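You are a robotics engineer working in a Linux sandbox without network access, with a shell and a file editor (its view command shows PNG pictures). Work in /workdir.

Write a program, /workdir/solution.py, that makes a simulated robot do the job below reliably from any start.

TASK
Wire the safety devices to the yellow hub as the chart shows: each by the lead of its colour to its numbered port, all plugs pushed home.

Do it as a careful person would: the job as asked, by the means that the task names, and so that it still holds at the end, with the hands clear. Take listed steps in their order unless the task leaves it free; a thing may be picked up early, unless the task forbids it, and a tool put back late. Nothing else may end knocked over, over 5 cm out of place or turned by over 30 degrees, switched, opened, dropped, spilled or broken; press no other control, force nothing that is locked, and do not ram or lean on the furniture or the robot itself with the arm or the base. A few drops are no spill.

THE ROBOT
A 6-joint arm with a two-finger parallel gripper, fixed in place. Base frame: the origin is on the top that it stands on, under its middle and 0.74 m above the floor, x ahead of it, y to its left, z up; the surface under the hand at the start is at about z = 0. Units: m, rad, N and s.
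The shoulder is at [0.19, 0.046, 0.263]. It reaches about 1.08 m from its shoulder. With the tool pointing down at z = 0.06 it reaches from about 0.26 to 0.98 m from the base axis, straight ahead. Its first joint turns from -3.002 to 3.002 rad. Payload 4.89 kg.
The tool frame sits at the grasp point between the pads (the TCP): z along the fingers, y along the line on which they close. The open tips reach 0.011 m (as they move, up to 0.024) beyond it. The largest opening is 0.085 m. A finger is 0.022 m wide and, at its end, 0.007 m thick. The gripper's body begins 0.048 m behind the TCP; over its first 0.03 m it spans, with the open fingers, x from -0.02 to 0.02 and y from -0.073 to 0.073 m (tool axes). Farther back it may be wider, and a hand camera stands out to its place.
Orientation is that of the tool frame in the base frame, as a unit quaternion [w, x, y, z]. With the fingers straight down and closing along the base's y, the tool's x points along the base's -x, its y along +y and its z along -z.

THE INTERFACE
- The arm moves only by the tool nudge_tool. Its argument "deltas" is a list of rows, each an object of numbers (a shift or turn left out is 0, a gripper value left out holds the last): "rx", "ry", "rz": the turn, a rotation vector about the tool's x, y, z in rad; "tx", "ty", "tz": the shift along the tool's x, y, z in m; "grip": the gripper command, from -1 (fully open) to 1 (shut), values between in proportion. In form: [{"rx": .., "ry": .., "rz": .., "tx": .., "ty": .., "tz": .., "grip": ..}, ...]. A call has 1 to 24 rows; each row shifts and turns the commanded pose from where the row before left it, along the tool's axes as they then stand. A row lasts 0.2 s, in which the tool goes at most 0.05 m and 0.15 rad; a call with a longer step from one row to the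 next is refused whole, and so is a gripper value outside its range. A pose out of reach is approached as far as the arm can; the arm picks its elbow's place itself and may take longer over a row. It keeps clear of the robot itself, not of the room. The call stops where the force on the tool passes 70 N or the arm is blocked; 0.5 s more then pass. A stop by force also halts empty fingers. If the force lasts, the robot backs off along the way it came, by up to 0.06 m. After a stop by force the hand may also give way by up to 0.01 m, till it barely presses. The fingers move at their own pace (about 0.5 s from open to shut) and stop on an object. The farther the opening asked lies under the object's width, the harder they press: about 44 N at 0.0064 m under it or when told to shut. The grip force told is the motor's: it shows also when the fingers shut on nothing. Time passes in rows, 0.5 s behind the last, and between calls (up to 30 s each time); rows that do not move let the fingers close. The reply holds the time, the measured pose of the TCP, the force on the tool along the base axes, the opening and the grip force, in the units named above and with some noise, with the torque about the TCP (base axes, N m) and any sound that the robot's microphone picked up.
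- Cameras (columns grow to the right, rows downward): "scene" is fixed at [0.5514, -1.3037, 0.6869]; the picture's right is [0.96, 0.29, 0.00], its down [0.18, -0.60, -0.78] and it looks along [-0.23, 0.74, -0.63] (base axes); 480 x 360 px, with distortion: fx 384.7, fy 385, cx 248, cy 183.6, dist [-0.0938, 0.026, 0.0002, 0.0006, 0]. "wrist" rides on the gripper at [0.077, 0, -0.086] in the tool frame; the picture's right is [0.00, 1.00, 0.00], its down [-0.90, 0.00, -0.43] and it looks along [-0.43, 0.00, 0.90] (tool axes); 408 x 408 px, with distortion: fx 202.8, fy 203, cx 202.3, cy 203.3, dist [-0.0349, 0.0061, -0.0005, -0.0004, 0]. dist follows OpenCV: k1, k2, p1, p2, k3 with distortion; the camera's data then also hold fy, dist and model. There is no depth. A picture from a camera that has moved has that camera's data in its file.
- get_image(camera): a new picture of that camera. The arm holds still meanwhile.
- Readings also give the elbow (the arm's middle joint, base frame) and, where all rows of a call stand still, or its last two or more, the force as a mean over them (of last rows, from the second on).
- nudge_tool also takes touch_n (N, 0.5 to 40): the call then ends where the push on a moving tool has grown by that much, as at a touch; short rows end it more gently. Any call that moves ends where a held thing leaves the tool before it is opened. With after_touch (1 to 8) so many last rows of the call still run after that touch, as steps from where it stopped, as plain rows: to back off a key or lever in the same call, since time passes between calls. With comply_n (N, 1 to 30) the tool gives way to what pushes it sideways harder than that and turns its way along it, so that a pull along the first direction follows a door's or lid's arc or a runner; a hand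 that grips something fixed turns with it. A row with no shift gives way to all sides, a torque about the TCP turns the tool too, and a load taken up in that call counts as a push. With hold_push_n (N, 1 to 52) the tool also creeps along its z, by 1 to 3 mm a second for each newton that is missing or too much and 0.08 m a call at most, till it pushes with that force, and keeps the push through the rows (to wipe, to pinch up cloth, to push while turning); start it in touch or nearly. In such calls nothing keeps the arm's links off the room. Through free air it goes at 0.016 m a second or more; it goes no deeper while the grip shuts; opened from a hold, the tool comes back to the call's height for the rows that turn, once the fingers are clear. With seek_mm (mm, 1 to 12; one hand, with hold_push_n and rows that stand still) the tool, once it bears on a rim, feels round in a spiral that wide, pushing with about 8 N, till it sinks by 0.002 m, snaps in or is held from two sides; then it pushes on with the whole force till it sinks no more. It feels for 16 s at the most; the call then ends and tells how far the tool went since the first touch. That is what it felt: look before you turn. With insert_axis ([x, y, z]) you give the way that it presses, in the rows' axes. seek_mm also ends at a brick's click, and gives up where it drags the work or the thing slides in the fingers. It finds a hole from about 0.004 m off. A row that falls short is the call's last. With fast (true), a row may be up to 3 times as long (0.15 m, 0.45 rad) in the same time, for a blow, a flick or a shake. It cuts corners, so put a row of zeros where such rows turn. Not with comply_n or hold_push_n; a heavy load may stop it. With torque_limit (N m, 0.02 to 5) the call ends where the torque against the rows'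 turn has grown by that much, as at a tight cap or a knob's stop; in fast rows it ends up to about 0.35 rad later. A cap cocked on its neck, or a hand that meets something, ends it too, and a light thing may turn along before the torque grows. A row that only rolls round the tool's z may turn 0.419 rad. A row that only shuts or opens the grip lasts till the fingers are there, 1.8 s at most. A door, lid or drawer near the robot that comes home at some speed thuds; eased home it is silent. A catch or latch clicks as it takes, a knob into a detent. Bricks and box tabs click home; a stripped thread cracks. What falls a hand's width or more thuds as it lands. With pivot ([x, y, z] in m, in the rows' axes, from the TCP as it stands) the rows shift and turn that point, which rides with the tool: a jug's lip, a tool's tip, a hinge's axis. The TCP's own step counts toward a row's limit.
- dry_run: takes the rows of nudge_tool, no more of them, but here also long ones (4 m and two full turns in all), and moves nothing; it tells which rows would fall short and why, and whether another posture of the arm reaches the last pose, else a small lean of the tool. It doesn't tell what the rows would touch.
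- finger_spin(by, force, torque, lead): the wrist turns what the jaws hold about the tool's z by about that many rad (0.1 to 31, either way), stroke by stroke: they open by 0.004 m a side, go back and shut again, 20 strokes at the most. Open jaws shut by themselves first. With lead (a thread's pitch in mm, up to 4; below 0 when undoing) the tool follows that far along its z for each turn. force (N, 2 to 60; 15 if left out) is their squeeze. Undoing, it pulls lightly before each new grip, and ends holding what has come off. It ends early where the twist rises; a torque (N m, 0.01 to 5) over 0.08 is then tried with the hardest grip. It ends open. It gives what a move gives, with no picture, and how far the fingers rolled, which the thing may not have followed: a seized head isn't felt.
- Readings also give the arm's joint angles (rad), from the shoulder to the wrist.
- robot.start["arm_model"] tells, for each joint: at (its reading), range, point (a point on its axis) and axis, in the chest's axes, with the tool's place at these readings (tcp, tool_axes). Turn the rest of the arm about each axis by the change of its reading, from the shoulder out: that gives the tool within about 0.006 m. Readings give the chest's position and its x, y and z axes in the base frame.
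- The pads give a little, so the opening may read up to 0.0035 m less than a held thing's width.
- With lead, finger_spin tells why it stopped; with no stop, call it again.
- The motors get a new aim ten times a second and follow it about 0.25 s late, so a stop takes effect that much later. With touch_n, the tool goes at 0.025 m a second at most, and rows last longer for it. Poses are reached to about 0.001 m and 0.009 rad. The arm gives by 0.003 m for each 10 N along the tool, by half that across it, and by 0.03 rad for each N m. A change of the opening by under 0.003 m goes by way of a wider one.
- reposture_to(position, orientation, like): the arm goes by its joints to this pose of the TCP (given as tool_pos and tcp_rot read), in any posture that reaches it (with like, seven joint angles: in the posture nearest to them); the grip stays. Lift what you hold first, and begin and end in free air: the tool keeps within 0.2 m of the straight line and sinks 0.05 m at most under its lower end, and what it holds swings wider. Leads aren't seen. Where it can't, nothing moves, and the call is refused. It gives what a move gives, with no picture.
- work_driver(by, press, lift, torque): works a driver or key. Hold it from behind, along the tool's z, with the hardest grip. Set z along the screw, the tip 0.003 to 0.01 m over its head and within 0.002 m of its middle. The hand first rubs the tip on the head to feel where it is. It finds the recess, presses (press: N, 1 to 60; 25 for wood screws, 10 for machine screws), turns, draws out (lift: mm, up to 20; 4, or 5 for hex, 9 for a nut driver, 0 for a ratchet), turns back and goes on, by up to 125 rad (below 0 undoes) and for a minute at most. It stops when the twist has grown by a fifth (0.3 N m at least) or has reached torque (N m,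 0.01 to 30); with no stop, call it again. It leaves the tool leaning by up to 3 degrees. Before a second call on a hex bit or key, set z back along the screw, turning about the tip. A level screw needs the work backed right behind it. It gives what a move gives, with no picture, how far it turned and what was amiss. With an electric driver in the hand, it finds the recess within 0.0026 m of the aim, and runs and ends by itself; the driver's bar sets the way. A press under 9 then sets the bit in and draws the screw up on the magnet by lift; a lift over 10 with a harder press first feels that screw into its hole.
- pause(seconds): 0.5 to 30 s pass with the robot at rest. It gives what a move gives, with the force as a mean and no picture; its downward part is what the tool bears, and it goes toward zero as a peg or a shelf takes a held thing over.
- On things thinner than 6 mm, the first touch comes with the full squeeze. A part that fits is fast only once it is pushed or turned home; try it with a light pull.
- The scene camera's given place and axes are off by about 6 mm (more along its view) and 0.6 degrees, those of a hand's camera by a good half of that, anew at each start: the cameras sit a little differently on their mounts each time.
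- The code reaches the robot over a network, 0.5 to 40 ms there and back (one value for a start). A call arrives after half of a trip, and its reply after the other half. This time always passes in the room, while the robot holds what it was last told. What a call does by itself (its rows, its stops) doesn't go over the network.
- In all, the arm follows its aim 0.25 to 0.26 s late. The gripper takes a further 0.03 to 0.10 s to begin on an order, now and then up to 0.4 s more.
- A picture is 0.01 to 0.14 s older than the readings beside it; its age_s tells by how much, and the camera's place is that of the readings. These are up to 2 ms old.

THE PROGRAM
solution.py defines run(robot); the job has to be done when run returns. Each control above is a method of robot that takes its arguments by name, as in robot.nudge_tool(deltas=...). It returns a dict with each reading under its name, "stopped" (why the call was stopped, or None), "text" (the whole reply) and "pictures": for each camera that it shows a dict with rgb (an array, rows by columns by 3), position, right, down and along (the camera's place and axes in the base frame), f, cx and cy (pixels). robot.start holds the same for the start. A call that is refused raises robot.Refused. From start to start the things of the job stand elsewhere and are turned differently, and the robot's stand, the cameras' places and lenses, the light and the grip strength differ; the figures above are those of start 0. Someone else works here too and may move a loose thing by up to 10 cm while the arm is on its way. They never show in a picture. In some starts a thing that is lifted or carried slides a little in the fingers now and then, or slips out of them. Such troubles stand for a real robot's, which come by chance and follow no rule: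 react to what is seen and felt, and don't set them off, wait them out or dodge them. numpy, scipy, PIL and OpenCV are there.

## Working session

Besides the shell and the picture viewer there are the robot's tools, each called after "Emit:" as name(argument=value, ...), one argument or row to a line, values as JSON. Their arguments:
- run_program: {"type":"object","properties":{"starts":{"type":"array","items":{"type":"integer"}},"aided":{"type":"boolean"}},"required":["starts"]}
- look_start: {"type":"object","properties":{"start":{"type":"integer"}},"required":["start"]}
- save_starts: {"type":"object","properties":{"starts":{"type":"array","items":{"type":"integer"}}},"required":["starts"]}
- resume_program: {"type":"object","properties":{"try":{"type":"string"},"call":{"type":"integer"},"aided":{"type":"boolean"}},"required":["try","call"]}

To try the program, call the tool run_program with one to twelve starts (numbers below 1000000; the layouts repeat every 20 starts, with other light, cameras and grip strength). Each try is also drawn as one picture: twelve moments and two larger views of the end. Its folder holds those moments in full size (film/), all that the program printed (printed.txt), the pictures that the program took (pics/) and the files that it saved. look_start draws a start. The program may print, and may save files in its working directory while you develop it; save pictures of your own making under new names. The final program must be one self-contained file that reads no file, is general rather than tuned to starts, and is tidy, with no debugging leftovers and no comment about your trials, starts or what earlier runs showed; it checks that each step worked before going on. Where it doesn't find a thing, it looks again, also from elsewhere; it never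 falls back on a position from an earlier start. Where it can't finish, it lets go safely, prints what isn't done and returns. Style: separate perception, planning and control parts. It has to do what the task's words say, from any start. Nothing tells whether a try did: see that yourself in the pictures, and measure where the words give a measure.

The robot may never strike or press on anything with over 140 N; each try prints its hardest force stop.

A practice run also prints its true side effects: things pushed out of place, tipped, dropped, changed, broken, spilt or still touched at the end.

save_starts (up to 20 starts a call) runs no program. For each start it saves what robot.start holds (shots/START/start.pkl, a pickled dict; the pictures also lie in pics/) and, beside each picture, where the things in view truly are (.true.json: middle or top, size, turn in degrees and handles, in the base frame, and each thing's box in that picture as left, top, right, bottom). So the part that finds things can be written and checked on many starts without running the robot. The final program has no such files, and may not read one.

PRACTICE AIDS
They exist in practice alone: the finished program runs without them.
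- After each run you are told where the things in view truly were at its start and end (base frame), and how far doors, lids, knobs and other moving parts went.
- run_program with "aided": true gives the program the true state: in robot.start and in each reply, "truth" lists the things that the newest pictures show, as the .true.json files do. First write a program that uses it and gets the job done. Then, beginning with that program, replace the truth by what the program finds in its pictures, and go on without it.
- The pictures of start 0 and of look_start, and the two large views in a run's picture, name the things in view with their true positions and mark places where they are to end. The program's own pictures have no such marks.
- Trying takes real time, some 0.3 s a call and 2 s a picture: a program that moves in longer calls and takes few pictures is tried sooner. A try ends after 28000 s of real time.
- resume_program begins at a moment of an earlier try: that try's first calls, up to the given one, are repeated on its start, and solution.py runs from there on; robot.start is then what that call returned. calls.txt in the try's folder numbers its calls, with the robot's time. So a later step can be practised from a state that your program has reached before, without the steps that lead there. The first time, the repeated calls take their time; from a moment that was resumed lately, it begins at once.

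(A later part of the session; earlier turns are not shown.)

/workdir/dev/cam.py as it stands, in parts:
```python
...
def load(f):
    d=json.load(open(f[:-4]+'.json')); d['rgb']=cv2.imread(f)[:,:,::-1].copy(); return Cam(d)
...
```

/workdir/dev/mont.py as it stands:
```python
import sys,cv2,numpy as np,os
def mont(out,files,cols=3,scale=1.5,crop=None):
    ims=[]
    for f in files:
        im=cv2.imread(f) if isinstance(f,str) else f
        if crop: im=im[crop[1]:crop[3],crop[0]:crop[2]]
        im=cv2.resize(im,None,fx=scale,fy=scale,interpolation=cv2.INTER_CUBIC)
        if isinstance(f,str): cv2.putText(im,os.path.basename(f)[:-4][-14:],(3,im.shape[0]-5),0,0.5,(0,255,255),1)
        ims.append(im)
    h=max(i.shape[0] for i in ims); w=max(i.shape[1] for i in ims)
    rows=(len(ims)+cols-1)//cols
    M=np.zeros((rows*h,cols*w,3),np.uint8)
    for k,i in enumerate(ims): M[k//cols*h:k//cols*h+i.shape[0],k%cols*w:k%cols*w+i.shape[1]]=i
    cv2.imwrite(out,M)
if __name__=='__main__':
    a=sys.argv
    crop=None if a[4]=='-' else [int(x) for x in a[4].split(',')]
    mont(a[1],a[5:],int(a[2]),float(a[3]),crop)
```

```bash
cd /workdir; cat solution.py; ls runs/008*; cat runs/008*/printed.txt | head -100
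```

```text
import sys; sys.path.insert(0,'/workdir/dev')
from arm import *
O=np.array([0.292,-0.510,0]); TOP=0.041
def B(u,v,z): return O+[u,v,z]
def run(robot):
    a=A2(robot); rad=np.radians
    a.extra=lambda o,e=a.extra:[l[:60] for l in e(o)]
    def truth(col):
        o=a.pic(); return [t for t in o['truth'] if t['name']==col+' plug']
    def pick(c,yaw,pitch=rad(-15)):
        d=np.array([np.cos(yaw),np.sin(yaw),0]); G=np.array(c)-0.005*d
        y=yaw+np.pi; y=(y-(-1.2+0.2))%(2*np.pi)+(-1.2+0.2)
        R=tool_R(y,pitch); g=np.array([0.0,0,0.0235-0.0035/np.cos(pitch)]); T=G-R@g
        a.mv([*T[:2],0.15],y,pitch); a.grip(0.028); a.mv(T+[0,0,0.02]); a.mv(T,step=0.005); a.grip(0)
        return R.T@(np.array(c)+0.0265*d-a.p)
    def insert(tip,S,yaw,pitch):
        R=tool_R(yaw,pitch); T=S-R@tip
        a.mv(T+[0,0,0.06],yaw,pitch); a.mv(T+[0,0,0.006],step=0.015); a.pic()
        o=a.take(robot.nudge_tool(deltas=[dict(tx=0)]*3,hold_push_n=20,seek_mm=4,insert_axis=(a.R.T@[0,0,-1]).tolist())); print('SEEK',o['time'],a.p+a.R@tip-S,a.extra(o))
    def lead(col,c,yaw,dev,port,vB):
        H=B(0,-0.14+0.04*port,TOP); D=B(-0.1125,-0.238+0.068*dev,TOP)
        tip=pick(c,yaw)
        a.mv([a.p[0]-0.05,a.p[1],0.33]); a.pic('scene')
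        a.mv(B(0.12,vB,0.36),np.pi); a.pic('scene'); a.pic()
        a.mv(B(0.10,vB+0.3*(H[1]-O[1]-vB),0.25),np.pi,rad(15)); a.pic('scene')
        insert(tip,H,np.pi,rad(75)); a.pic('scene')
        a.grip(0.024)
        G=H+[0,0,0.021]
        for p in (60,45,30,20,10):
            R=tool_R(np.pi,rad(p)); g=np.array([0,0,0.02-0.008*(75-p)/65]); a.mv(G-R@g,np.pi,rad(p),still=0)
        a.grip(0); a.pic('scene'); a.pic()
        tip=a.R.T@(H-[0,0,0.012]-a.p)
        a.mv(a.p+[0,0,0.016],step=0.004); a.mv(a.p+[0,0,0.08])
        insert(tip,D,np.pi,rad(10)); a.pic('scene')
        a.grip(0.024); a.mv(a.p+[0.01,0,0.06],step=0.02); a.mv(B(0.08,vB/2,0.25),np.pi,0); a.pic('scene')
        P=[t for t in truth(col) if t['centre'][2]<0.045][0]; print(P)
        tip=pick(P['centre'],rad(P['yaw']-90)); a.pic()
        a.mv(a.p+[0,0,0.12]); a.mv(H+[0.06,0,0.15],np.pi,rad(30)); a.pic('scene')
        insert(tip,H,np.pi,rad(75))
        a.grip(0.024); a.mv(a.p+[0.06,0,0.02],step=0.02); a.pic();a.mv(B(0.08,0,0.25),np.pi,0.3); a.pic('scene'); a.pic()
    lead('white',[0.378,-0.725,0.007],rad(-9),5,3,-0.08)
    lead('green',[0.401,-0.264,0.007],rad(-12),2,4,0.08)
1.pkl
10.pkl
11.pkl
12.pkl
13.pkl
14.pkl
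15.pkl
16.pkl
17.pkl
18.pkl
19.pkl
2.pkl
20.pkl
21.pkl
22.pkl
23.pkl
24.pkl
25.pkl
26.pkl
27.pkl
28.pkl
29.pkl
3.pkl
30.pkl
31.pkl
32.pkl
33.pkl
34.pkl
35.pkl
36.pkl
4.pkl
5.pkl
6.pkl
7.pkl
8.pkl
9.pkl
calls.txt
film
film.png
pics
printed.txt
solution.py
mv [ 0.368  -0.7234  0.15  ] err [-0.7 -1.   0.6] [-0.     0.     0.003] F [0.4, -0.2, 0.4] t 3.1 op 0.0848 []
grip 0.028 0.0275 0.1
mv [ 0.368  -0.7234  0.0462] err [ 0.6  3.4 -0.3] [-0.001 -0.002 -0.005] F [0.0, 0.0, -0.3] t 5.6 op 0.0275 []
mv [ 0.368  -0.7234  0.0262] err [-0.2 -2.3 -0.2] [ 0.002 -0.002  0.004] F [-0.3, 0.3, -1.2] t 7.3 op 0.0275 []
grip 0 0.0145 43.8
mv [ 0.3177 -0.7258  0.33  ] err [ 1.5  1.7 -0.4] [ 0.003 -0.002 -0.006] F [0.2, 0.9, 0.4] t 10.6 op 0.0145 []
mv [ 0.412 -0.59   0.36 ] err [ 0.9 -1.7  0.7] [-0.002  0.007  0.002] F [-0.6, -0.4, 0.5] t 12.3 op 0.0145 []
mv [ 0.392 -0.572  0.25 ] err [ 0.2  0.8 -1.6] [-0.    -0.005  0.002] F [-1.3, -0.1, -1.1] t 14.1 op 0.0145 []
mv [ 0.3113 -0.5324  0.1375] err [-0.2 -1.7  0.2] [ 0.002 -0.002  0.004] F [0.4, 0.2, -0.7] t 16.7 op 0.0145 []
mv [ 0.3113 -0.5324  0.0835] err [0.1 0.8 0.7] [ 0.001  0.001 -0.004] F [0.1, 0.3, -0.2] t 18.2 op 0.0145 []
SEEK 23.0 [-0.0006  0.0028 -0.0124] ['the tool went since the first touch: [0.0011, 0.001, -0.0121', 'heard: snap', 'stopped in row 3: it sank and bears again, or is held from t']
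grip 0.024 0.0241 0.1
mv [ 0.3077 -0.53    0.0711] err [-1.  -0.2 -0.4] [-0.    -0.003 -0.007] F [-0.5, 0.8, 0.0] t 25.1 op 0.0241 []
mv [ 0.3035 -0.53    0.0735] err [ 1.  -0.4  0.5] [0.005 0.003 0.004] F [0.6, -1.0, -0.1] t 26.2 op 0.0241 []
mv [ 0.2992 -0.53    0.0745] err [0.2 0.8 0.2] [ 0.    -0.002 -0.   ] F [-0.3, -0.4, 0.4] t 27.3 op 0.0241 []
mv [ 0.2965 -0.53    0.0744] err [-0.7 -0.6 -0.1] [ 0.002 -0.001  0.   ] F [-1.1, -0.3, -0.4] t 28.2 op 0.0241 []
mv [ 0.2941 -0.53    0.0738] err [ 1.2  0.1 -0.4] [-0.004  0.004 -0.002] F [0.0, -0.3, -0.3] t 29.2 op 0.0241 []
grip 0 0.0143 43.7
mv [ 0.2953 -0.53    0.0897] err [-1.2 -0.3 -0.8] [-0.005  0.002  0.008] F [-0.2, 0.5, -0.5] t 31.7 op 0.0143 ['heard: pop']
mv [ 0.2941 -0.5303  0.1689] err [ 1.3 -0.3  1.3] [ 0.006 -0.     0.001] F [-0.4, -0.1, -0.2] t 32.8 op 0.0143 []
mv [ 0.1827 -0.4078  0.1457] err [ 0.1 -0.4 -1.4] [-0.004 -0.002 -0.002] F [0.0, 0.0, 0.9] t 34.5 op 0.0143 []
mv [ 0.1827 -0.4078  0.0917] err [-1.4 -0.6  0.1] [-0.002 -0.002 -0.002] F [-0.4, -0.2, -0.3] t 36.0 op 0.0143 []
SEEK 40.3 [ 0.0004 -0.0014 -0.0123] ['the tool went since the first touch: [0.0002, -0.0001, -0.00', 'heard: snap', 'stopped in row 3: it sank and bears again, or is held from t']
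grip 0.024 0.024 0.1
mv [ 0.193  -0.409   0.1333] err [-0.4  0.3  0.5] [ 0.004 -0.002 -0.002] F [-0.1, -0.2, 0.3] t 42.8 op 0.024 []
mv [ 0.372 -0.55   0.25 ] err [ 0.8 -1.5 -0.3] [0.    0.006 0.002] F [0.1, -0.4, -0.1] t 44.9 op 0.024 []
{'name': 'white plug', 'centre': [0.242, -0.568, 0.024], 'size': [0.014, 0.014, 0.053], 'yaw': 37.0, 'tilt': 62, 'foot_top_z': [0.003, 0.045]}
mv [ 0.2359 -0.5599  0.15  ] err [ 0.   1.1 -1.7] [-0.     0.     0.003] F [0.4, 0.3, 0.9] t 47.3 op 0.024 []
grip 0.028 0.0281 0.0
mv [ 0.2359 -0.5599  0.0632] err [ 0.5 -0.7 -0.7] [-0.003  0.001 -0.005] F [-0.9, 0.0, -0.2] t 49.5 op 0.0281 []
mv [ 0.2359 -0.5599  0.0432] err [ 0.7 -0.1  2.8] [ 0.002 -0.004  0.001] F [4.0, -1.9, 4.6] t 51.1 op 0.0276 []
grip 0 0.0151 44.3
mv [ 0.2361 -0.5589  0.1638] err [ 0.3 -1.7  0.3] [-0.001  0.003  0.002] F [-0.5, 0.3, -1.0] t 53.4 op 0.0151 []
mv [ 0.352 -0.53   0.191] err [-1.   1.4  0.1] [ 0.002 -0.002  0.001] F [0.3, -0.5, 0.3] t 56.1 op 0.0151 []
mv [ 0.3118 -0.5292  0.1383] err [ 0.1 -0.9 -0.6] [ 0.003  0.004 -0.   ] F [0.2, 0.1, -0.9] t 58.2 op 0.0151 []
mv [ 0.3118 -0.5292  0.0843] err [-0.1 -0.1  0.2] [-0.007 -0.005 -0.   ] F [-1.0, -0.1, -0.9] t 59.8 op 0.0151 []
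SEEK 77.3 [-0.0012  0.0035 -0.0016] ['the tool went since the first touch: [-0.001, 0.0038, -0.002']
grip 0.024 0.0235 0.1
mv [ 0.3709 -0.5258  0.0967] err [ 1.6 -0.1 -1.1] [-0.002 -0.01   0.003] F [-0.3, 0.4, -0.1] t 80.2 op 0.0235 []
mv [ 0.372 -0.51   0.25 ] err [-0.6 -0.9 -0.8] [-0.004 -0.001 -0.003] F [0.4, -0.2, 0.0] t 82.5 op 0.0235 []
mv [ 0.3911 -0.2619  0.15  ] err [0.9 3.5 0.4] [ 0.001  0.002 -0.001] F [-0.4, -0.2, 0.3] t 84.8 op 0.0235 []
grip 0.028 0.0275 0.1
mv [ 0.3911 -0.2619  0.0462] err [ 0.  -1.1 -0.3] [ 0.001  0.002 -0.001] F [0.4, 0.2, 0.7] t 87.0 op 0.0275 []
mv [ 0.3911 -0.2619  0.0262] err [-0.2 -0.4  0.1] [-0.004 -0.006 -0.001] F [-1.2, -0.3, 0.0] t 88.5 op 0.0275 []
grip 0 0.0144 43.7
mv [ 0.3408 -0.2624  0.33  ] err [ 0.5  1.4 -0.9] [0.004 0.001 0.006] F [-0.1, -0.5, 0.2] t 91.8 op 0.014 []
mv [ 0.412 -0.43   0.36 ] err [ 1.2 -0.1 -0.8] [-0.     0.001 -0.002] F [-1.4, 0.4, -1.1] t 93.5 op 0.0145 []
mv [ 0.392 -0.448  0.25 ] err [-1.3 -1.4  0.5] [-0.002 -0.001 -0.002] F [0.2, -1.2, 0.4] t 95.3 op 0.0137 []
mv [ 0.3115 -0.4906  0.1378] err [ 0.2 -1.5  0.7] [ 0.002 -0.004  0.001] F [0.0, -0.1, -0.5] t 97.9 op 0.0137 []
mv [ 0.3115 -0.4906  0.0838] err [-0.3  0.3  0.5] [-0.     0.006 -0.003] F [-0.4, -0.2, -0.8] t 99.4 op 0.0137 []
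SEEK 105.6 [-0.0009  0.0008 -0.0128] ['the tool went since the first touch: [0.0011, 0.0, -0.0066]', 'heard: snap', 'stopped in row 3: it sank and bears again, or is held from t']
grip 0.024 0.0241 0.0
mv [ 0.3077 -0.49    0.0711] err [-0.1 -0.4 -0.5] [ 0.  0. -0.] F [-0.5, 1.0, -0.8] t 107.7 op 0.0241 []
mv [ 0.3035 -0.49    0.0735] err [ 0.4 -0.2  0.3] [-0.001  0.005 -0.003] F [-0.2, 0.0, -0.3] t 108.8 op 0.0241 []
mv [ 0.2992 -0.49    0.0745] err [0.2 0.4 0.9] [ 0.003 -0.008  0.003] F [-0.7, 0.0, 1.1] t 110.0 op 0.0241 []
mv [ 0.2965 -0.49    0.0744] err [ 0.2 -0.7 -1.2] [ 0.001  0.005 -0.006] F [-0.1, -0.4, 0.1] t 110.9 op 0.0241 []
mv [ 0.2941 -0.49    0.0738] err [-0.8  1.1  0.6] [ 0.002 -0.     0.004] F [0.6, 0.0, 0.0] t 111.8 op 0.0241 []
grip 0 0.0143 43.7
mv [ 0.2934 -0.4893  0.0906] err [ 0.2  0.4 -0.4] [-0.004  0.002 -0.004] F [-0.3, -0.3, -0.4] t 114.3 op 0.0138 ['heard: pop']
mv [ 0.2936 -0.4889  0.1702] err [-0.9  0.4 -0.6] [ 0.002 -0.     0.004] F [0.2, -0.9, -0.7] t 115.6 op 0.0138 []
mv [ 0.1809 -0.6115  0.1466] err [ 0.6 -1.3 -2.7] [-0.001 -0.002 -0.006] F [0.1, 0.0, 0.0] t 117.5 op 0.0138 []
mv [ 0.1809 -0.6115  0.0926] err [ 0.2 -0.7  1.9] [-0.002 -0.002  0.004] F [-0.4, -0.1, -0.7] t 119.0 op 0.0138 []
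SEEK 123.2 [ 0.0004  0.0013 -0.0123] ['the tool went since the first touch: [0.0002, 0.0009, -0.011', 'heard: snap', 'stopped in row 3: it sank and bears again, or is held from t']
grip 0.024 0.0238 0.0
mv [ 0.1912 -0.611   0.1343] err [ 0.7 -0.7  0.2] [-0.    -0.     0.004] F [0.0, -0.2, -0.4] t 125.9 op 0.0238 []
mv [ 0.372 -0.47   0.25 ] err [-0.5  0.8 -0.7] [ 0.002  0.004 -0.006] F [0.0, -0.6, -0.2] t 128.0 op 0.0238 []
{'name': 'green plug', 'centre': [0.246, -0.42, 0.021], 'size': [0.014, 0.014, 0.053], 'yaw': 136.0, 'tilt': 71, 'foot_top_z': [0.002, 0.039]}
mv [ 0.239  -0.4273  0.15  ] err [-0.7 -1.1  1.5] [-0.001 -0.007  0.   ] F [0.2, -0.2, 0.1] t 130.2 op 0.0238 []
grip 0.028 0.028 0.0
mv [ 0.239  -0.4273  0.0602] err [ 0.2 -1.  -0.3] [ 0.003  0.004 -0.001] F [0.9, 0.1, -1.2] t 132.2 op 0.028 []
mv [ 0.239  -0.4273  0.0402] err [ 1.7  2.5 -0.8] [-0.002 -0.     0.001] F [-0.4, 0.2, -0.1] t 133.8 op 0.028 []
grip 0 0.0146 43.6
mv [ 0.2407 -0.4248  0.1593] err [-1.2  0.9  3.1] [-0.001  0.002  0.001] F [0.3, -0.5, 0.2] t 136.0 op 0.0146 []
mv [ 0.352 -0.49   0.191] err [-0.4 -0.5 -2.1] [ 0.001 -0.008  0.002] F [-0.3, 0.5, -0.8] t 138.6 op 0.0146 []
mv [ 0.3103 -0.4895  0.1346] err [-0.9 -0.6  0.5] [-0.002  0.001 -0.001] F [0.1, 0.2, -0.2] t 140.7 op 0.0146 []
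mv [ 0.3103 -0.4895  0.0806] err [-0.5  0.8  0.3] [-0.002  0.001 -0.001] F [-0.2, -0.1, 0.1] t 142.2 op 0.0146 []
SEEK 158.6 [ 0.0077 -0.0004 -0.0054] ['the tool went since the first touch: [0.0091, -0.0021, -0.00', 'stopped in row 3: it sank and bears again, or is held from t']
grip 0.024 0.0238 0.0
mv [ 0.3794 -0.4905  0.0884] err [-0.7 -0.3 -0.1] [ 0.004  0.001 -0.002] F [1.0, 0.4, 0.7] t 161.0 op 0.0238 []
mv [ 0.372 -0.51   0.25 ] err [2.9 0.1 0.5] [0.002 0.001 0.002] F [0.4, -0.1, 0.0] t 163.4 op 0.0238 []
```

View /workdir/start0/pics/000_scene.png

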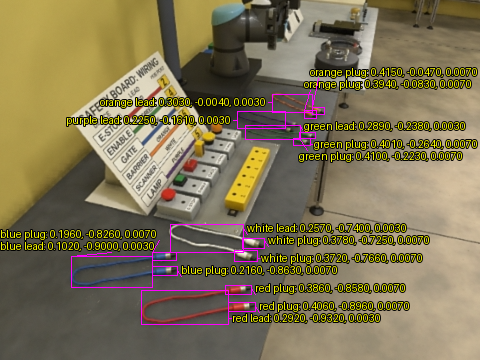

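View /workdir/runs/008_start0/film.png

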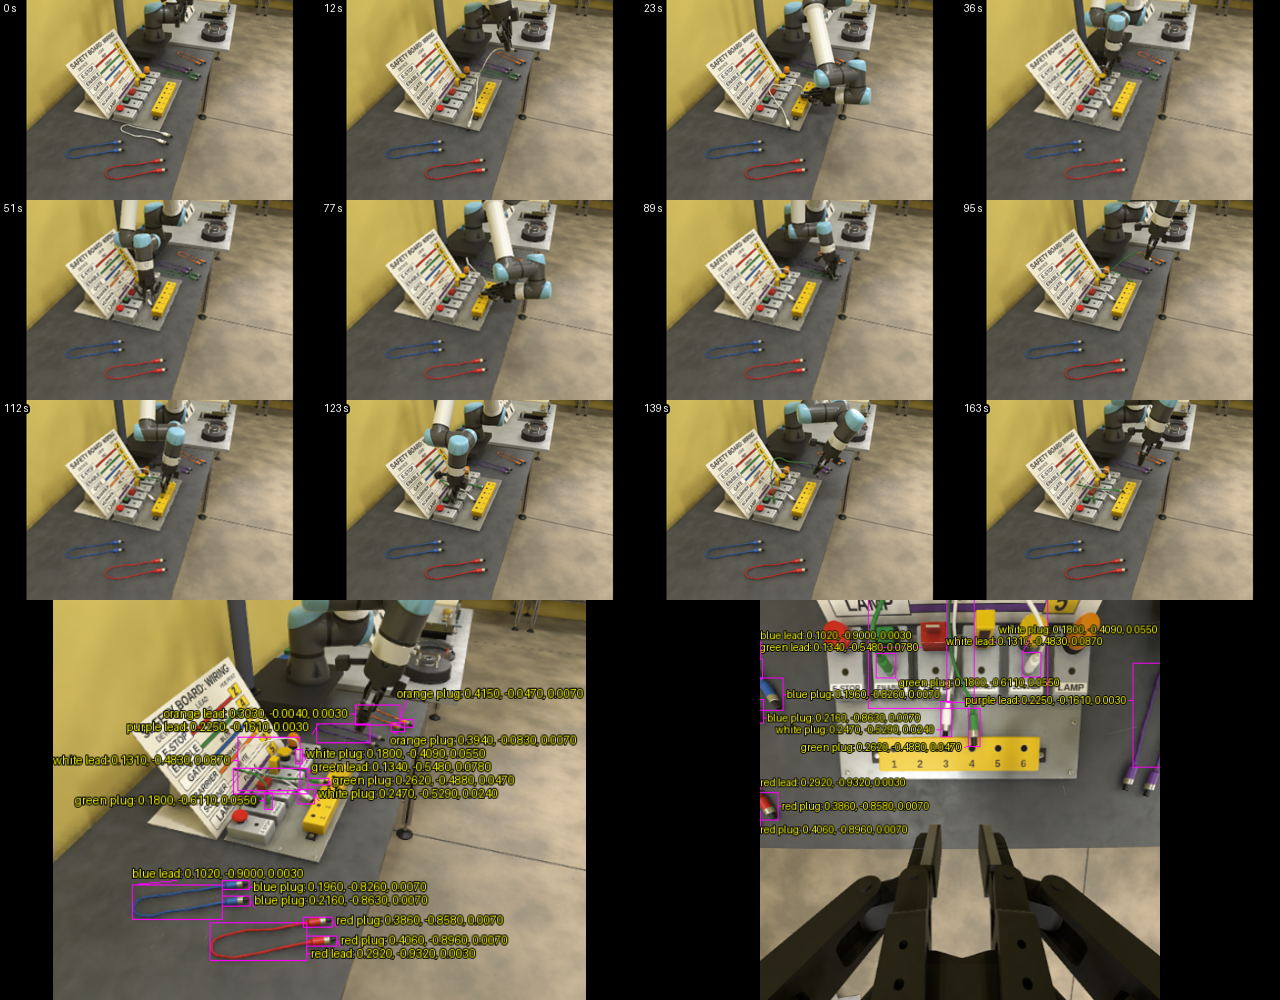

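```bash
cd /workdir; ls runs/008_start0/pics/*.png | wc -l; python3 dev/mont.py tmp/a.png 4 1.0 - $(ls runs/008_start0/pics/*wrist.png | head -16); python3 dev/mont.py tmp/b.png 4 0.9 - $(for i in $(seq 0 19); do ls shots/$i/pics/*scene.png; done)
```

```text
38
```

View /workdir/tmp/a.png

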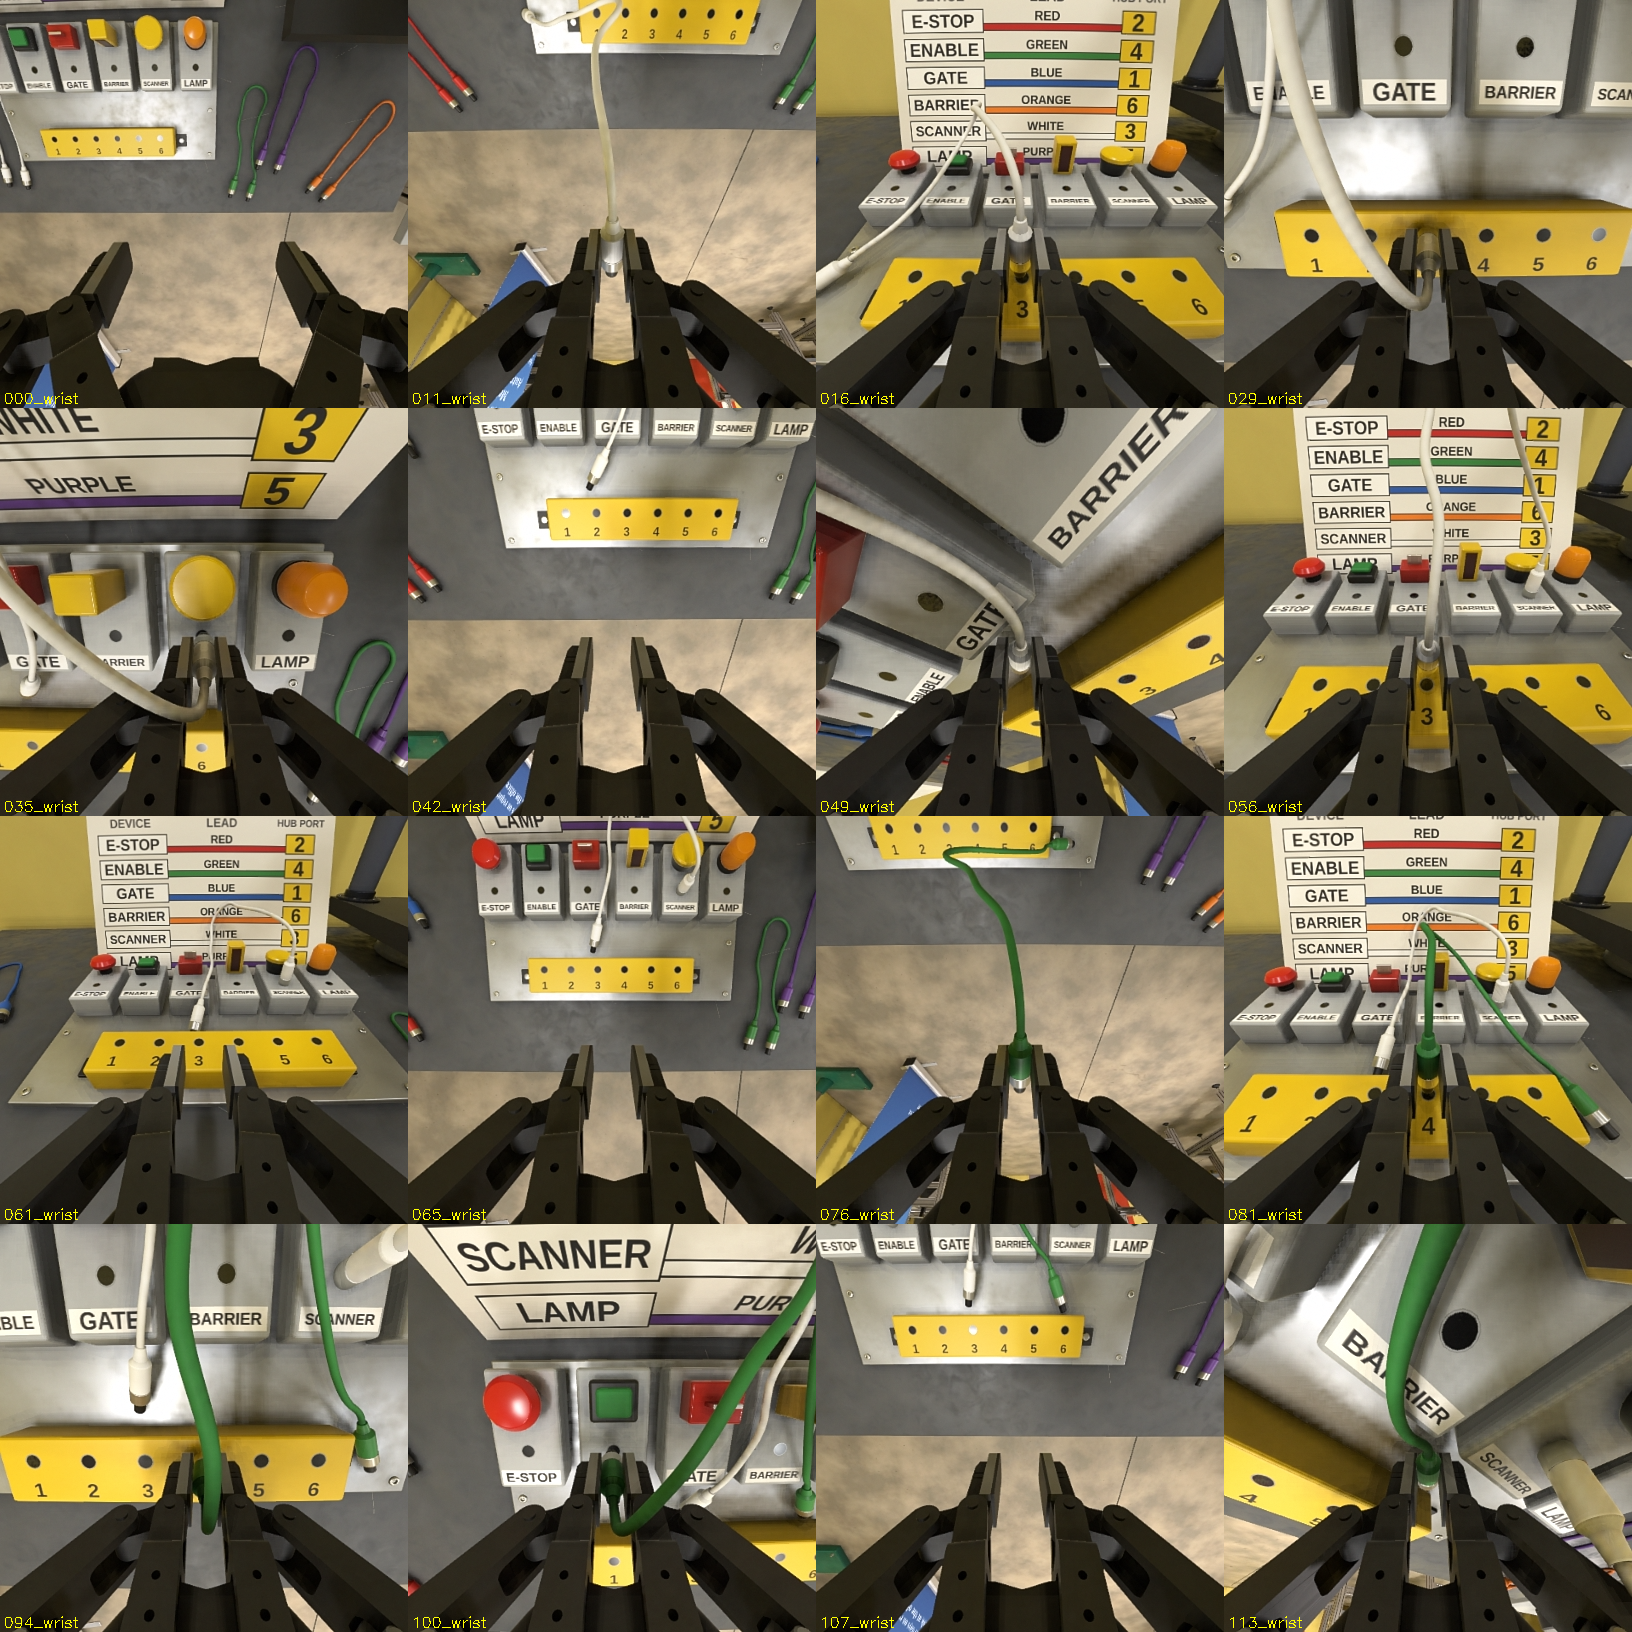

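View /workdir/tmp/b.png

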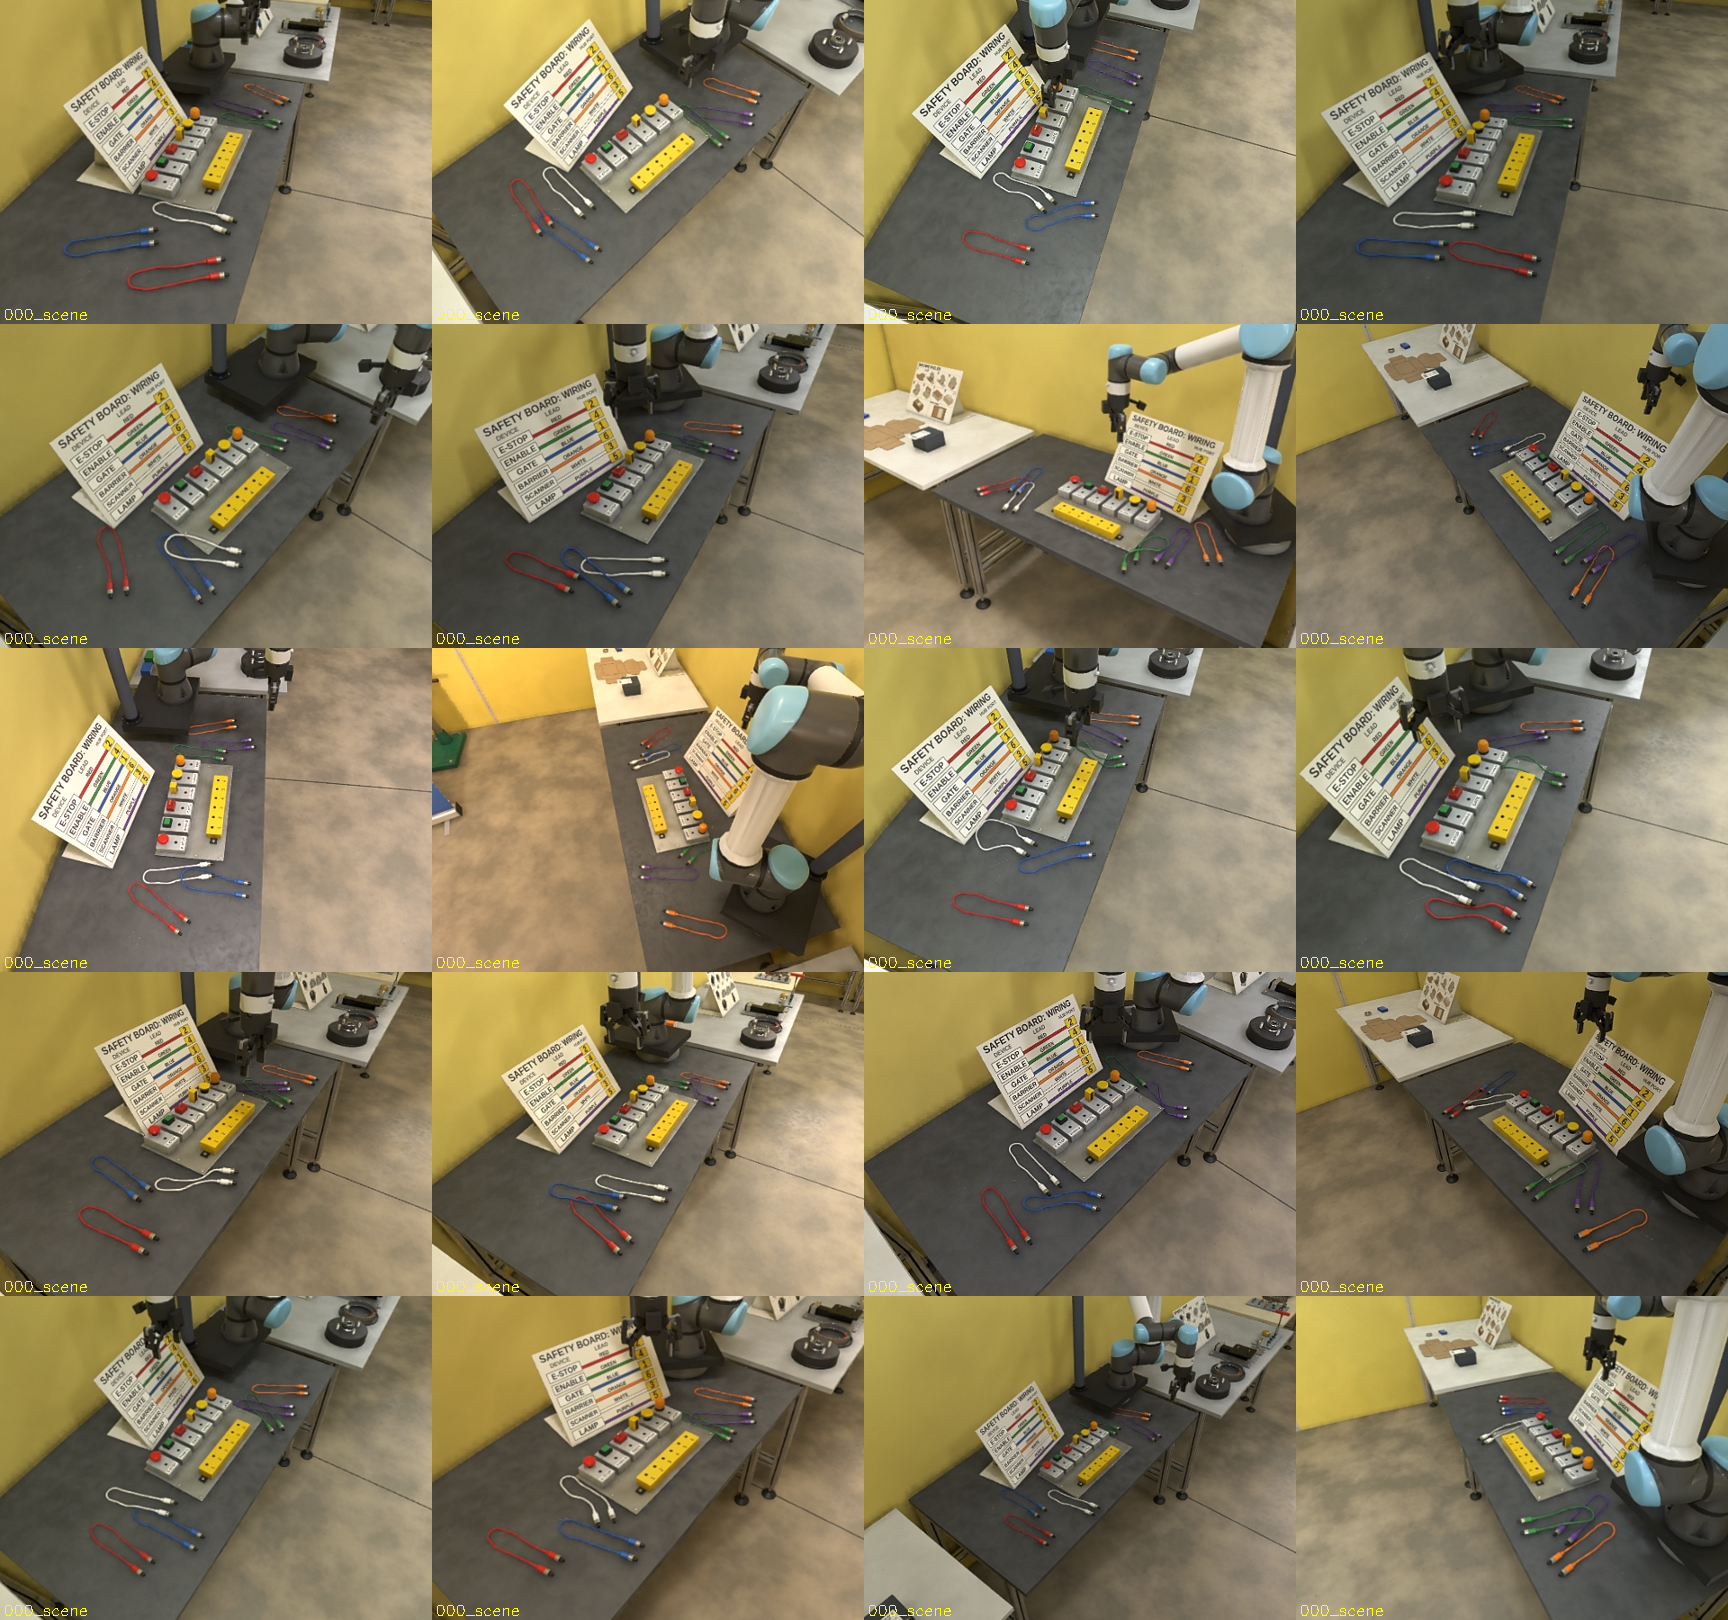

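```bash
cd /workdir; cat > tmp/t.py <<'E'
import cv2,numpy as np
P='runs/008_start0/pics/%03d_wrist.png'
cs=[(42,190,60),(65,190,110),(107,150,55),(94,140,155),(94,365,220),(81,160,235),(11,204,250),(16,204,250),(56,204,260),(81,204,255),(35,204,260),(100,204,255),(76,204,255),(49,204,255),(113,204,255),(107,240,60)]
ims=[]
for n,x,y in cs:
    im=cv2.imread(P%n); im=cv2.copyMakeBorder(im,50,50,50,50,0)
    ims.append(cv2.resize(im[y+5:y+95,x+5:x+95],None,fx=4,fy=4,interpolation=cv2.INTER_CUBIC))
cv2.imwrite('tmp/a.png',np.vstack([np.hstack(ims[i:i+4]) for i in range(0,16,4)]))
E
python3 tmp/t.py; cat shots/0/pics/000_scene.true.json | head -c 2500; ls shots/0/pics; cat runs/008_start0/pics/042_wrist.json
```

```text
{"time_s": 0.0, "things": [{"name": "red lead", "centre": [0.292, -0.932, 0.003], "corners": [[0.232, -0.979, 0.002], [0.383, -0.908, 0.007], [0.363, -0.871, 0.007], [0.217, -0.955, 0.002]], "top_z": 0.007, "box": [141, 290, 228, 324]}, {"name": "red plug", "centre": [0.406, -0.896, 0.007], "size": [0.014, 0.014, 0.053], "yaw": 118.0, "tilt": 90, "foot_top_z": [0.0, 0.014], "box": [228, 302, 255, 311]}, {"name": "red plug", "centre": [0.386, -0.858, 0.007], "size": [0.014, 0.014, 0.053], "yaw": 118.0, "tilt": 90, "foot_top_z": [0.0, 0.014], "box": [225, 285, 251, 294]}, {"name": "green lead", "centre": [0.289, -0.238, 0.003], "corners": [[0.375, -0.259, 0.007], [0.384, -0.218, 0.007], [0.21, -0.217, 0.002], [0.209, -0.245, 0.002]], "top_z": 0.007, "box": [245, 125, 300, 139]}, {"name": "green plug", "centre": [0.401, -0.264, 0.007], "size": [0.014, 0.014, 0.053], "yaw": 78.0, "tilt": 90, "foot_top_z": [0.0, 0.014], "box": [293, 138, 310, 145]}, {"name": "green plug", "centre": [0.41, -0.223, 0.007], "size": [0.014, 0.014, 0.053], "yaw": 78.0, "tilt": 90, "foot_top_z":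 [0.0, 0.014], "box": [299, 132, 315, 138]}, {"name": "blue lead", "centre": [0.102, -0.9, 0.003], "corners": [[0.041, -0.952, 0.002], [0.193, -0.875, 0.007], [0.173, -0.838, 0.007], [0.025, -0.923, 0.002]], "top_z": 0.007, "box": [71, 256, 152, 287]}, {"name": "blue plug", "centre": [0.216, -0.863, 0.007], "size": [0.014, 0.014, 0.053], "yaw": 118.0, "tilt": 90, "foot_top_z": [0.0, 0.014], "box": [152, 266, 177, 275]}, {"name": "blue plug", "centre": [0.196, -0.826, 0.007], "size": [0.014, 0.014, 0.053], "yaw": 118.0, "tilt": 90, "foot_top_z": [0.0, 0.014], "box": [152, 252, 176, 260]}, {"name": "orange lead", "centre": [0.303, -0.004, 0.003], "corners": [[0.371, -0.069, 0.007], [0.393, -0.033, 0.007], [0.246, 0.047, 0.002], [0.226, 0.022, 0.002]], "top_z": 0.007, "box": [272, 94, 312, 112]}, {"name": "orange plug", "centre": [0.394, -0.083, 0.007], "size": [0.014, 0.014, 0.053], "yaw": 59.0, "tilt": 90, "foot_top_z": [0.0, 0.014], "box": [304, 110, 316, 118]}, {"name": "orange plug", "centre": [0.415, -0.047, 0.007], "size": [0.014, 0.014, 0.053], "yaw": 59.0, "tilt": 90, "foot_top_z": [0.0, 0.014], "box": [312, 107, 324, 114]}, {"name": "white lead", "centre": [0.257, -0.74, 0.003], "corners": [[0.179, -0.755, 0.002], [0.346, -0.762, 0.007], [0.352, -0.721, 0.007], [0.18, -0.723, 0.002]], "top_z": 0.007, "box": [170, 224, 243, 252]}, {"name": "white plug", "centre": [0.372, -0.766, 0.007], 000_scene.json
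000_scene.png
000_scene.true.json
000_wrist.json
000_wrist.png
000_wrist.true.json
{"position": [0.295, -0.5504, 0.3368], "right": [0.0032, 1.0, 0.0018], "down": [0.9041, -0.0036, 0.4273], "along": [0.4273, 0.0002, -0.9041], "f": 202.8, "cx": 202.3, "cy": 203.3, "fy": 203.0, "dist": [-0.0349, 0.0061, -0.0005, -0.0004, 0], "model": "radial", "age_s": 0.046}
```

View /workdir/tmp/a.png

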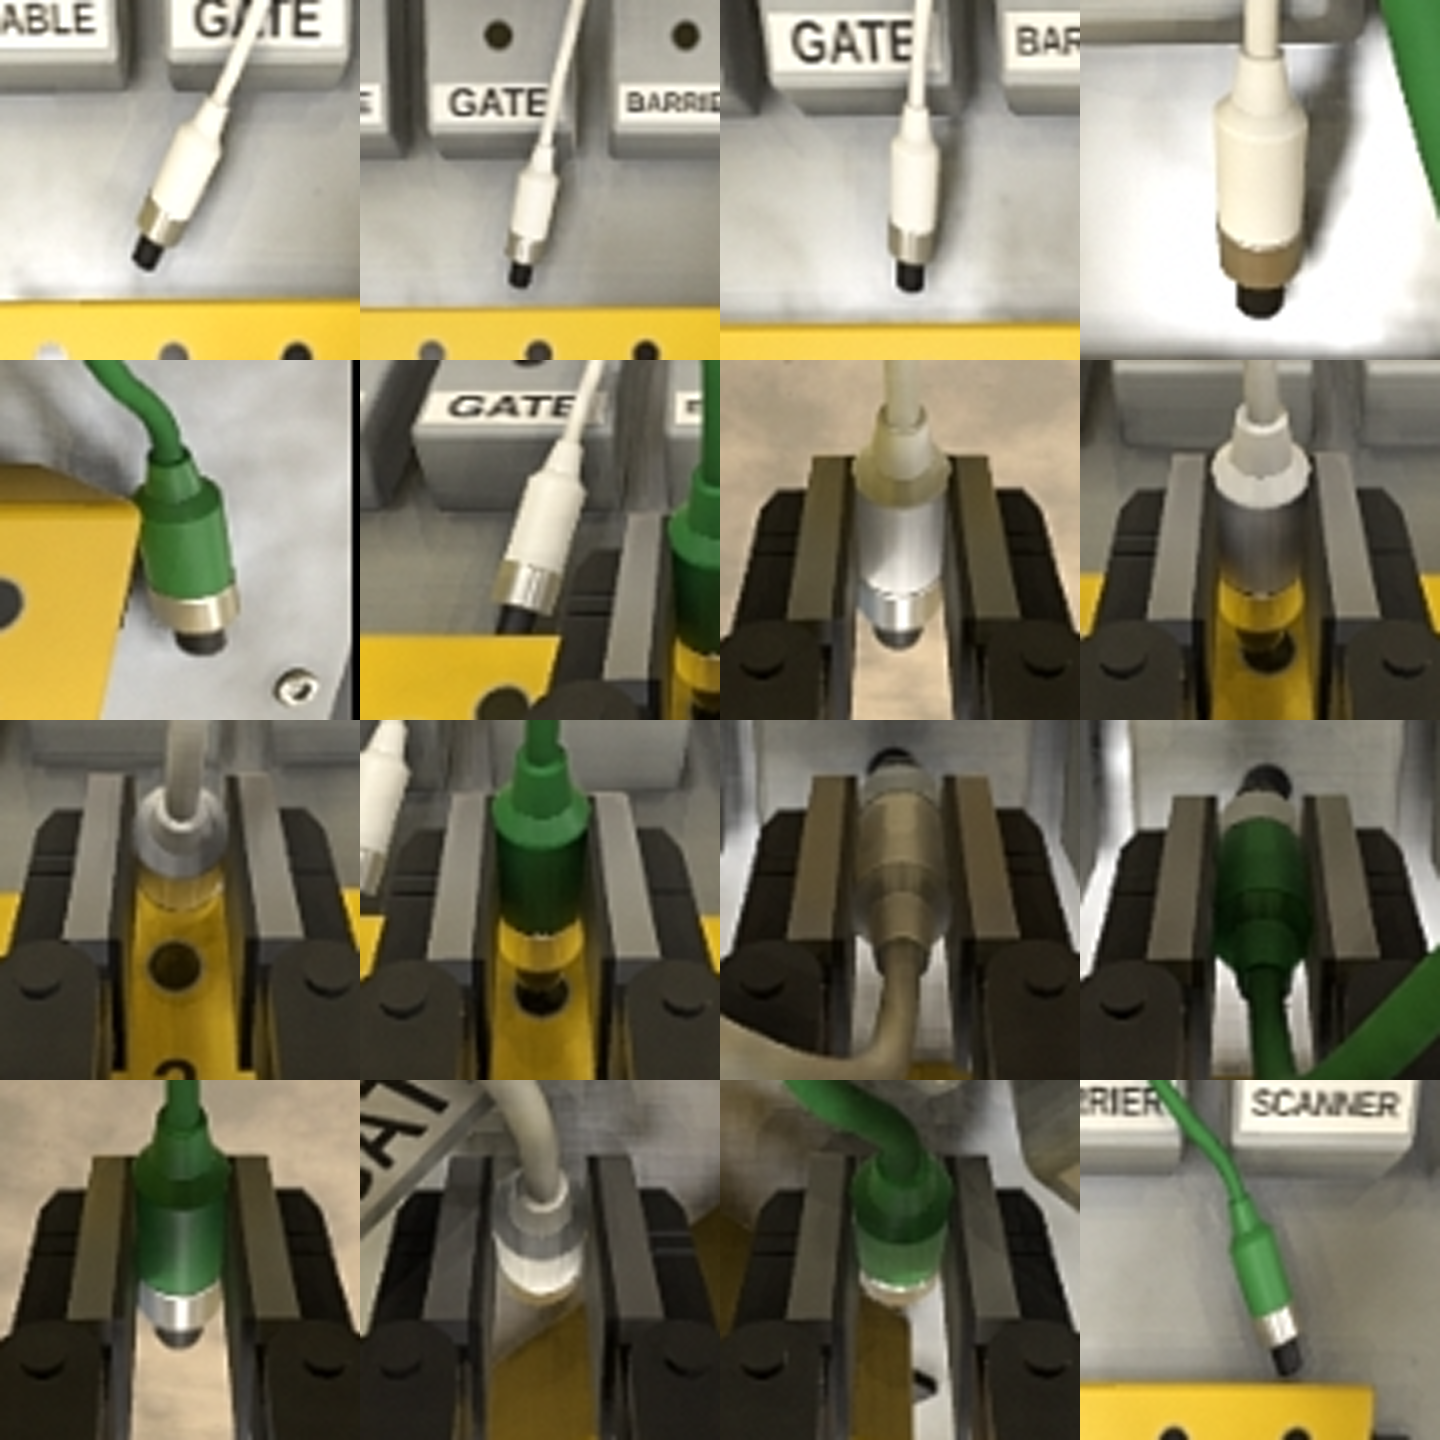

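```bash
cd /workdir; cat > tmp/t.py <<'E'
import json,numpy as np,pickle
names=set()
for s in range(20):
    T=json.load(open(f'shots/{s}/pics/000_scene.true.json'))['things']+json.load(open(f'shots/{s}/pics/000_wrist.true.json'))['things']
    o={t['name']:t for t in T if 'plug' not in t['name'] and 'lead' not in t['name']}
    if s<3:
        for k,t in o.items(): print(s,t)
    names|=set(o)
    r={}
    for t in T:
        if 'plug' in t['name']: r.setdefault(t['name'][:3],set()).add(round(float(np.hypot(t['centre'][0]-0.06,t['centre'][1])),2))
    print(s,{k:sorted(v) for k,v in r.items() if k in('red','ora','blu')})
print(names)
st=pickle.load(open('shots/0/start.pkl','rb')); print(st.keys()); print(st['arm_model']); print(st['text'])
import PIL; print(PIL.__version__)
from PIL import ImageFont; print(ImageFont.load_default(30))
E
python3 tmp/t.py
```

```text
0 {'red': [0.92, 0.96], 'blu': [0.84, 0.88], 'ora': [0.34, 0.36]}
1 {'red': [0.91, 0.95], 'blu': [0.9, 0.94], 'ora': [0.28, 0.3]}
2 {'red': [0.92, 0.97], 'blu': [0.77, 0.81], 'ora': [0.25, 0.26]}
3 {'red': [0.87, 0.91], 'blu': [0.82, 0.86], 'ora': [0.31, 0.32]}
4 {'red': [0.94, 0.97], 'blu': [0.85, 0.89], 'ora': [0.25, 0.26]}
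5 {'red': [0.87, 0.91], 'blu': [0.88, 0.91], 'ora': [0.33, 0.35]}
6 {'red': [0.97, 1.0], 'blu': [0.84, 0.88], 'ora': [0.17, 0.2]}
7 {'red': [0.91, 0.95], 'blu': [0.84, 0.88], 'ora': [0.34, 0.36]}
8 {'red': [0.93, 0.96], 'blu': [0.86, 0.89], 'ora': [0.25, 0.28]}
9 {'red': [0.91, 0.95], 'blu': [0.82, 0.86], 'ora': [0.31, 0.33]}
10 {'red': [0.98, 1.02], 'blu': [0.77, 0.82], 'ora': [0.32, 0.34]}
11 {'red': [0.85, 0.88], 'blu': [0.77, 0.8], 'ora': [0.33, 0.35]}
12 {'red': [0.98, 1.02], 'blu': [0.85, 0.89], 'ora': [0.36, 0.37]}
13 {'red': [0.98, 1.02], 'blu': [0.86, 0.9], 'ora': [0.4, 0.41]}
14 {'red': [0.95, 0.99], 'blu': [0.77, 0.81], 'ora': [0.22, 0.23]}
15 {'red': [0.86, 0.9], 'blu': [0.85, 0.89], 'ora': [0.35]}
16 {'red': [0.98, 1.02], 'blu': [0.87, 0.91], 'ora': [0.34, 0.37]}
17 {'red': [0.92, 0.96], 'blu': [0.82, 0.86], 'ora': [0.3, 0.32]}
18 {'red': [0.97, 1.02], 'blu': [0.86, 0.91], 'ora': [0.21, 0.23]}
19 {'red': [0.95, 0.99], 'blu': [0.85, 0.89], 'ora': [0.33, 0.35]}
set()
dict_keys(['stopped', 'text', 'time', 'tool_pos', 'tcp_rot', 'wrist_force', 'torque', 'opening', 'grasp_force', 'joint angles', 'elbow', 'chest position', 'chest axes', 'pictures', 'arm_model'])
{'at': [-1.23377, -0.19984, 0.0, 2.00085, 1.80205, 1.57184, -1.23412], 'range': [[-2.96706, 2.96706], [-1.65806, 1.95477], [0.0, 0.0], [0.03491, 2.86234], [-1.15192, 4.76475], [-2.96706, 2.96706], [-3.05433, 3.05433]], 'point': [[0.06, 0.0, 0.0], [0.1902, 0.0456, 0.0], [0.1902, 0.0456, 0.0], [0.0387, 0.0819, 0.4166], [0.1649, -0.2783, 0.3271], [0.2848, -0.2362, 0.3271], [0.3178, -0.3308, 0.2272]], 'axis': [[0.0, 0.0, 1.0], [0.9437, 0.3307, 0.0], [0.0, 0.0, 0.0], [0.9437, 0.3307, 0.0], [-0.9437, -0.3307, 0.0], [-0.3307, 0.9437, -0.001], [-0.0007, -0.0013, -1.0]], 'slides': [False, False, False, False, False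, False, False], 'tcp': [0.3177, -0.3309, 0.0852], 'tool_axes': [[-1.0, -0.0003, 0.0007], [-0.0003, 1.0, -0.0013], [-0.0007, -0.0013, -1.0]]}
time: 0.0
tool_pos: [0.3176, -0.3309, 0.3482]
tcp_rot: [0.0, 0.0, 1.0, -0.001]
wrist_force: [0.1, 0.3, 0.5]
torque: [0.03, -0.01, 0.02]
opening: 0.0848
grasp_force: 0.1
joint angles: [-1.234, -0.199, 0.0, 2.0, 1.801, 1.573, -1.234]
elbow: [0.0416, 0.0818, 0.6808]
chest position: [0.0001, 0.0001, 0.2633]
chest axes: [[1.0, -0.0004, 0.0], [0.0004, 1.0, 0.0], [0.0, 0.0, 1.0]]
12.3.0
<PIL.ImageFont.FreeTypeFont object at 0x7fc3e7ac9400>
```

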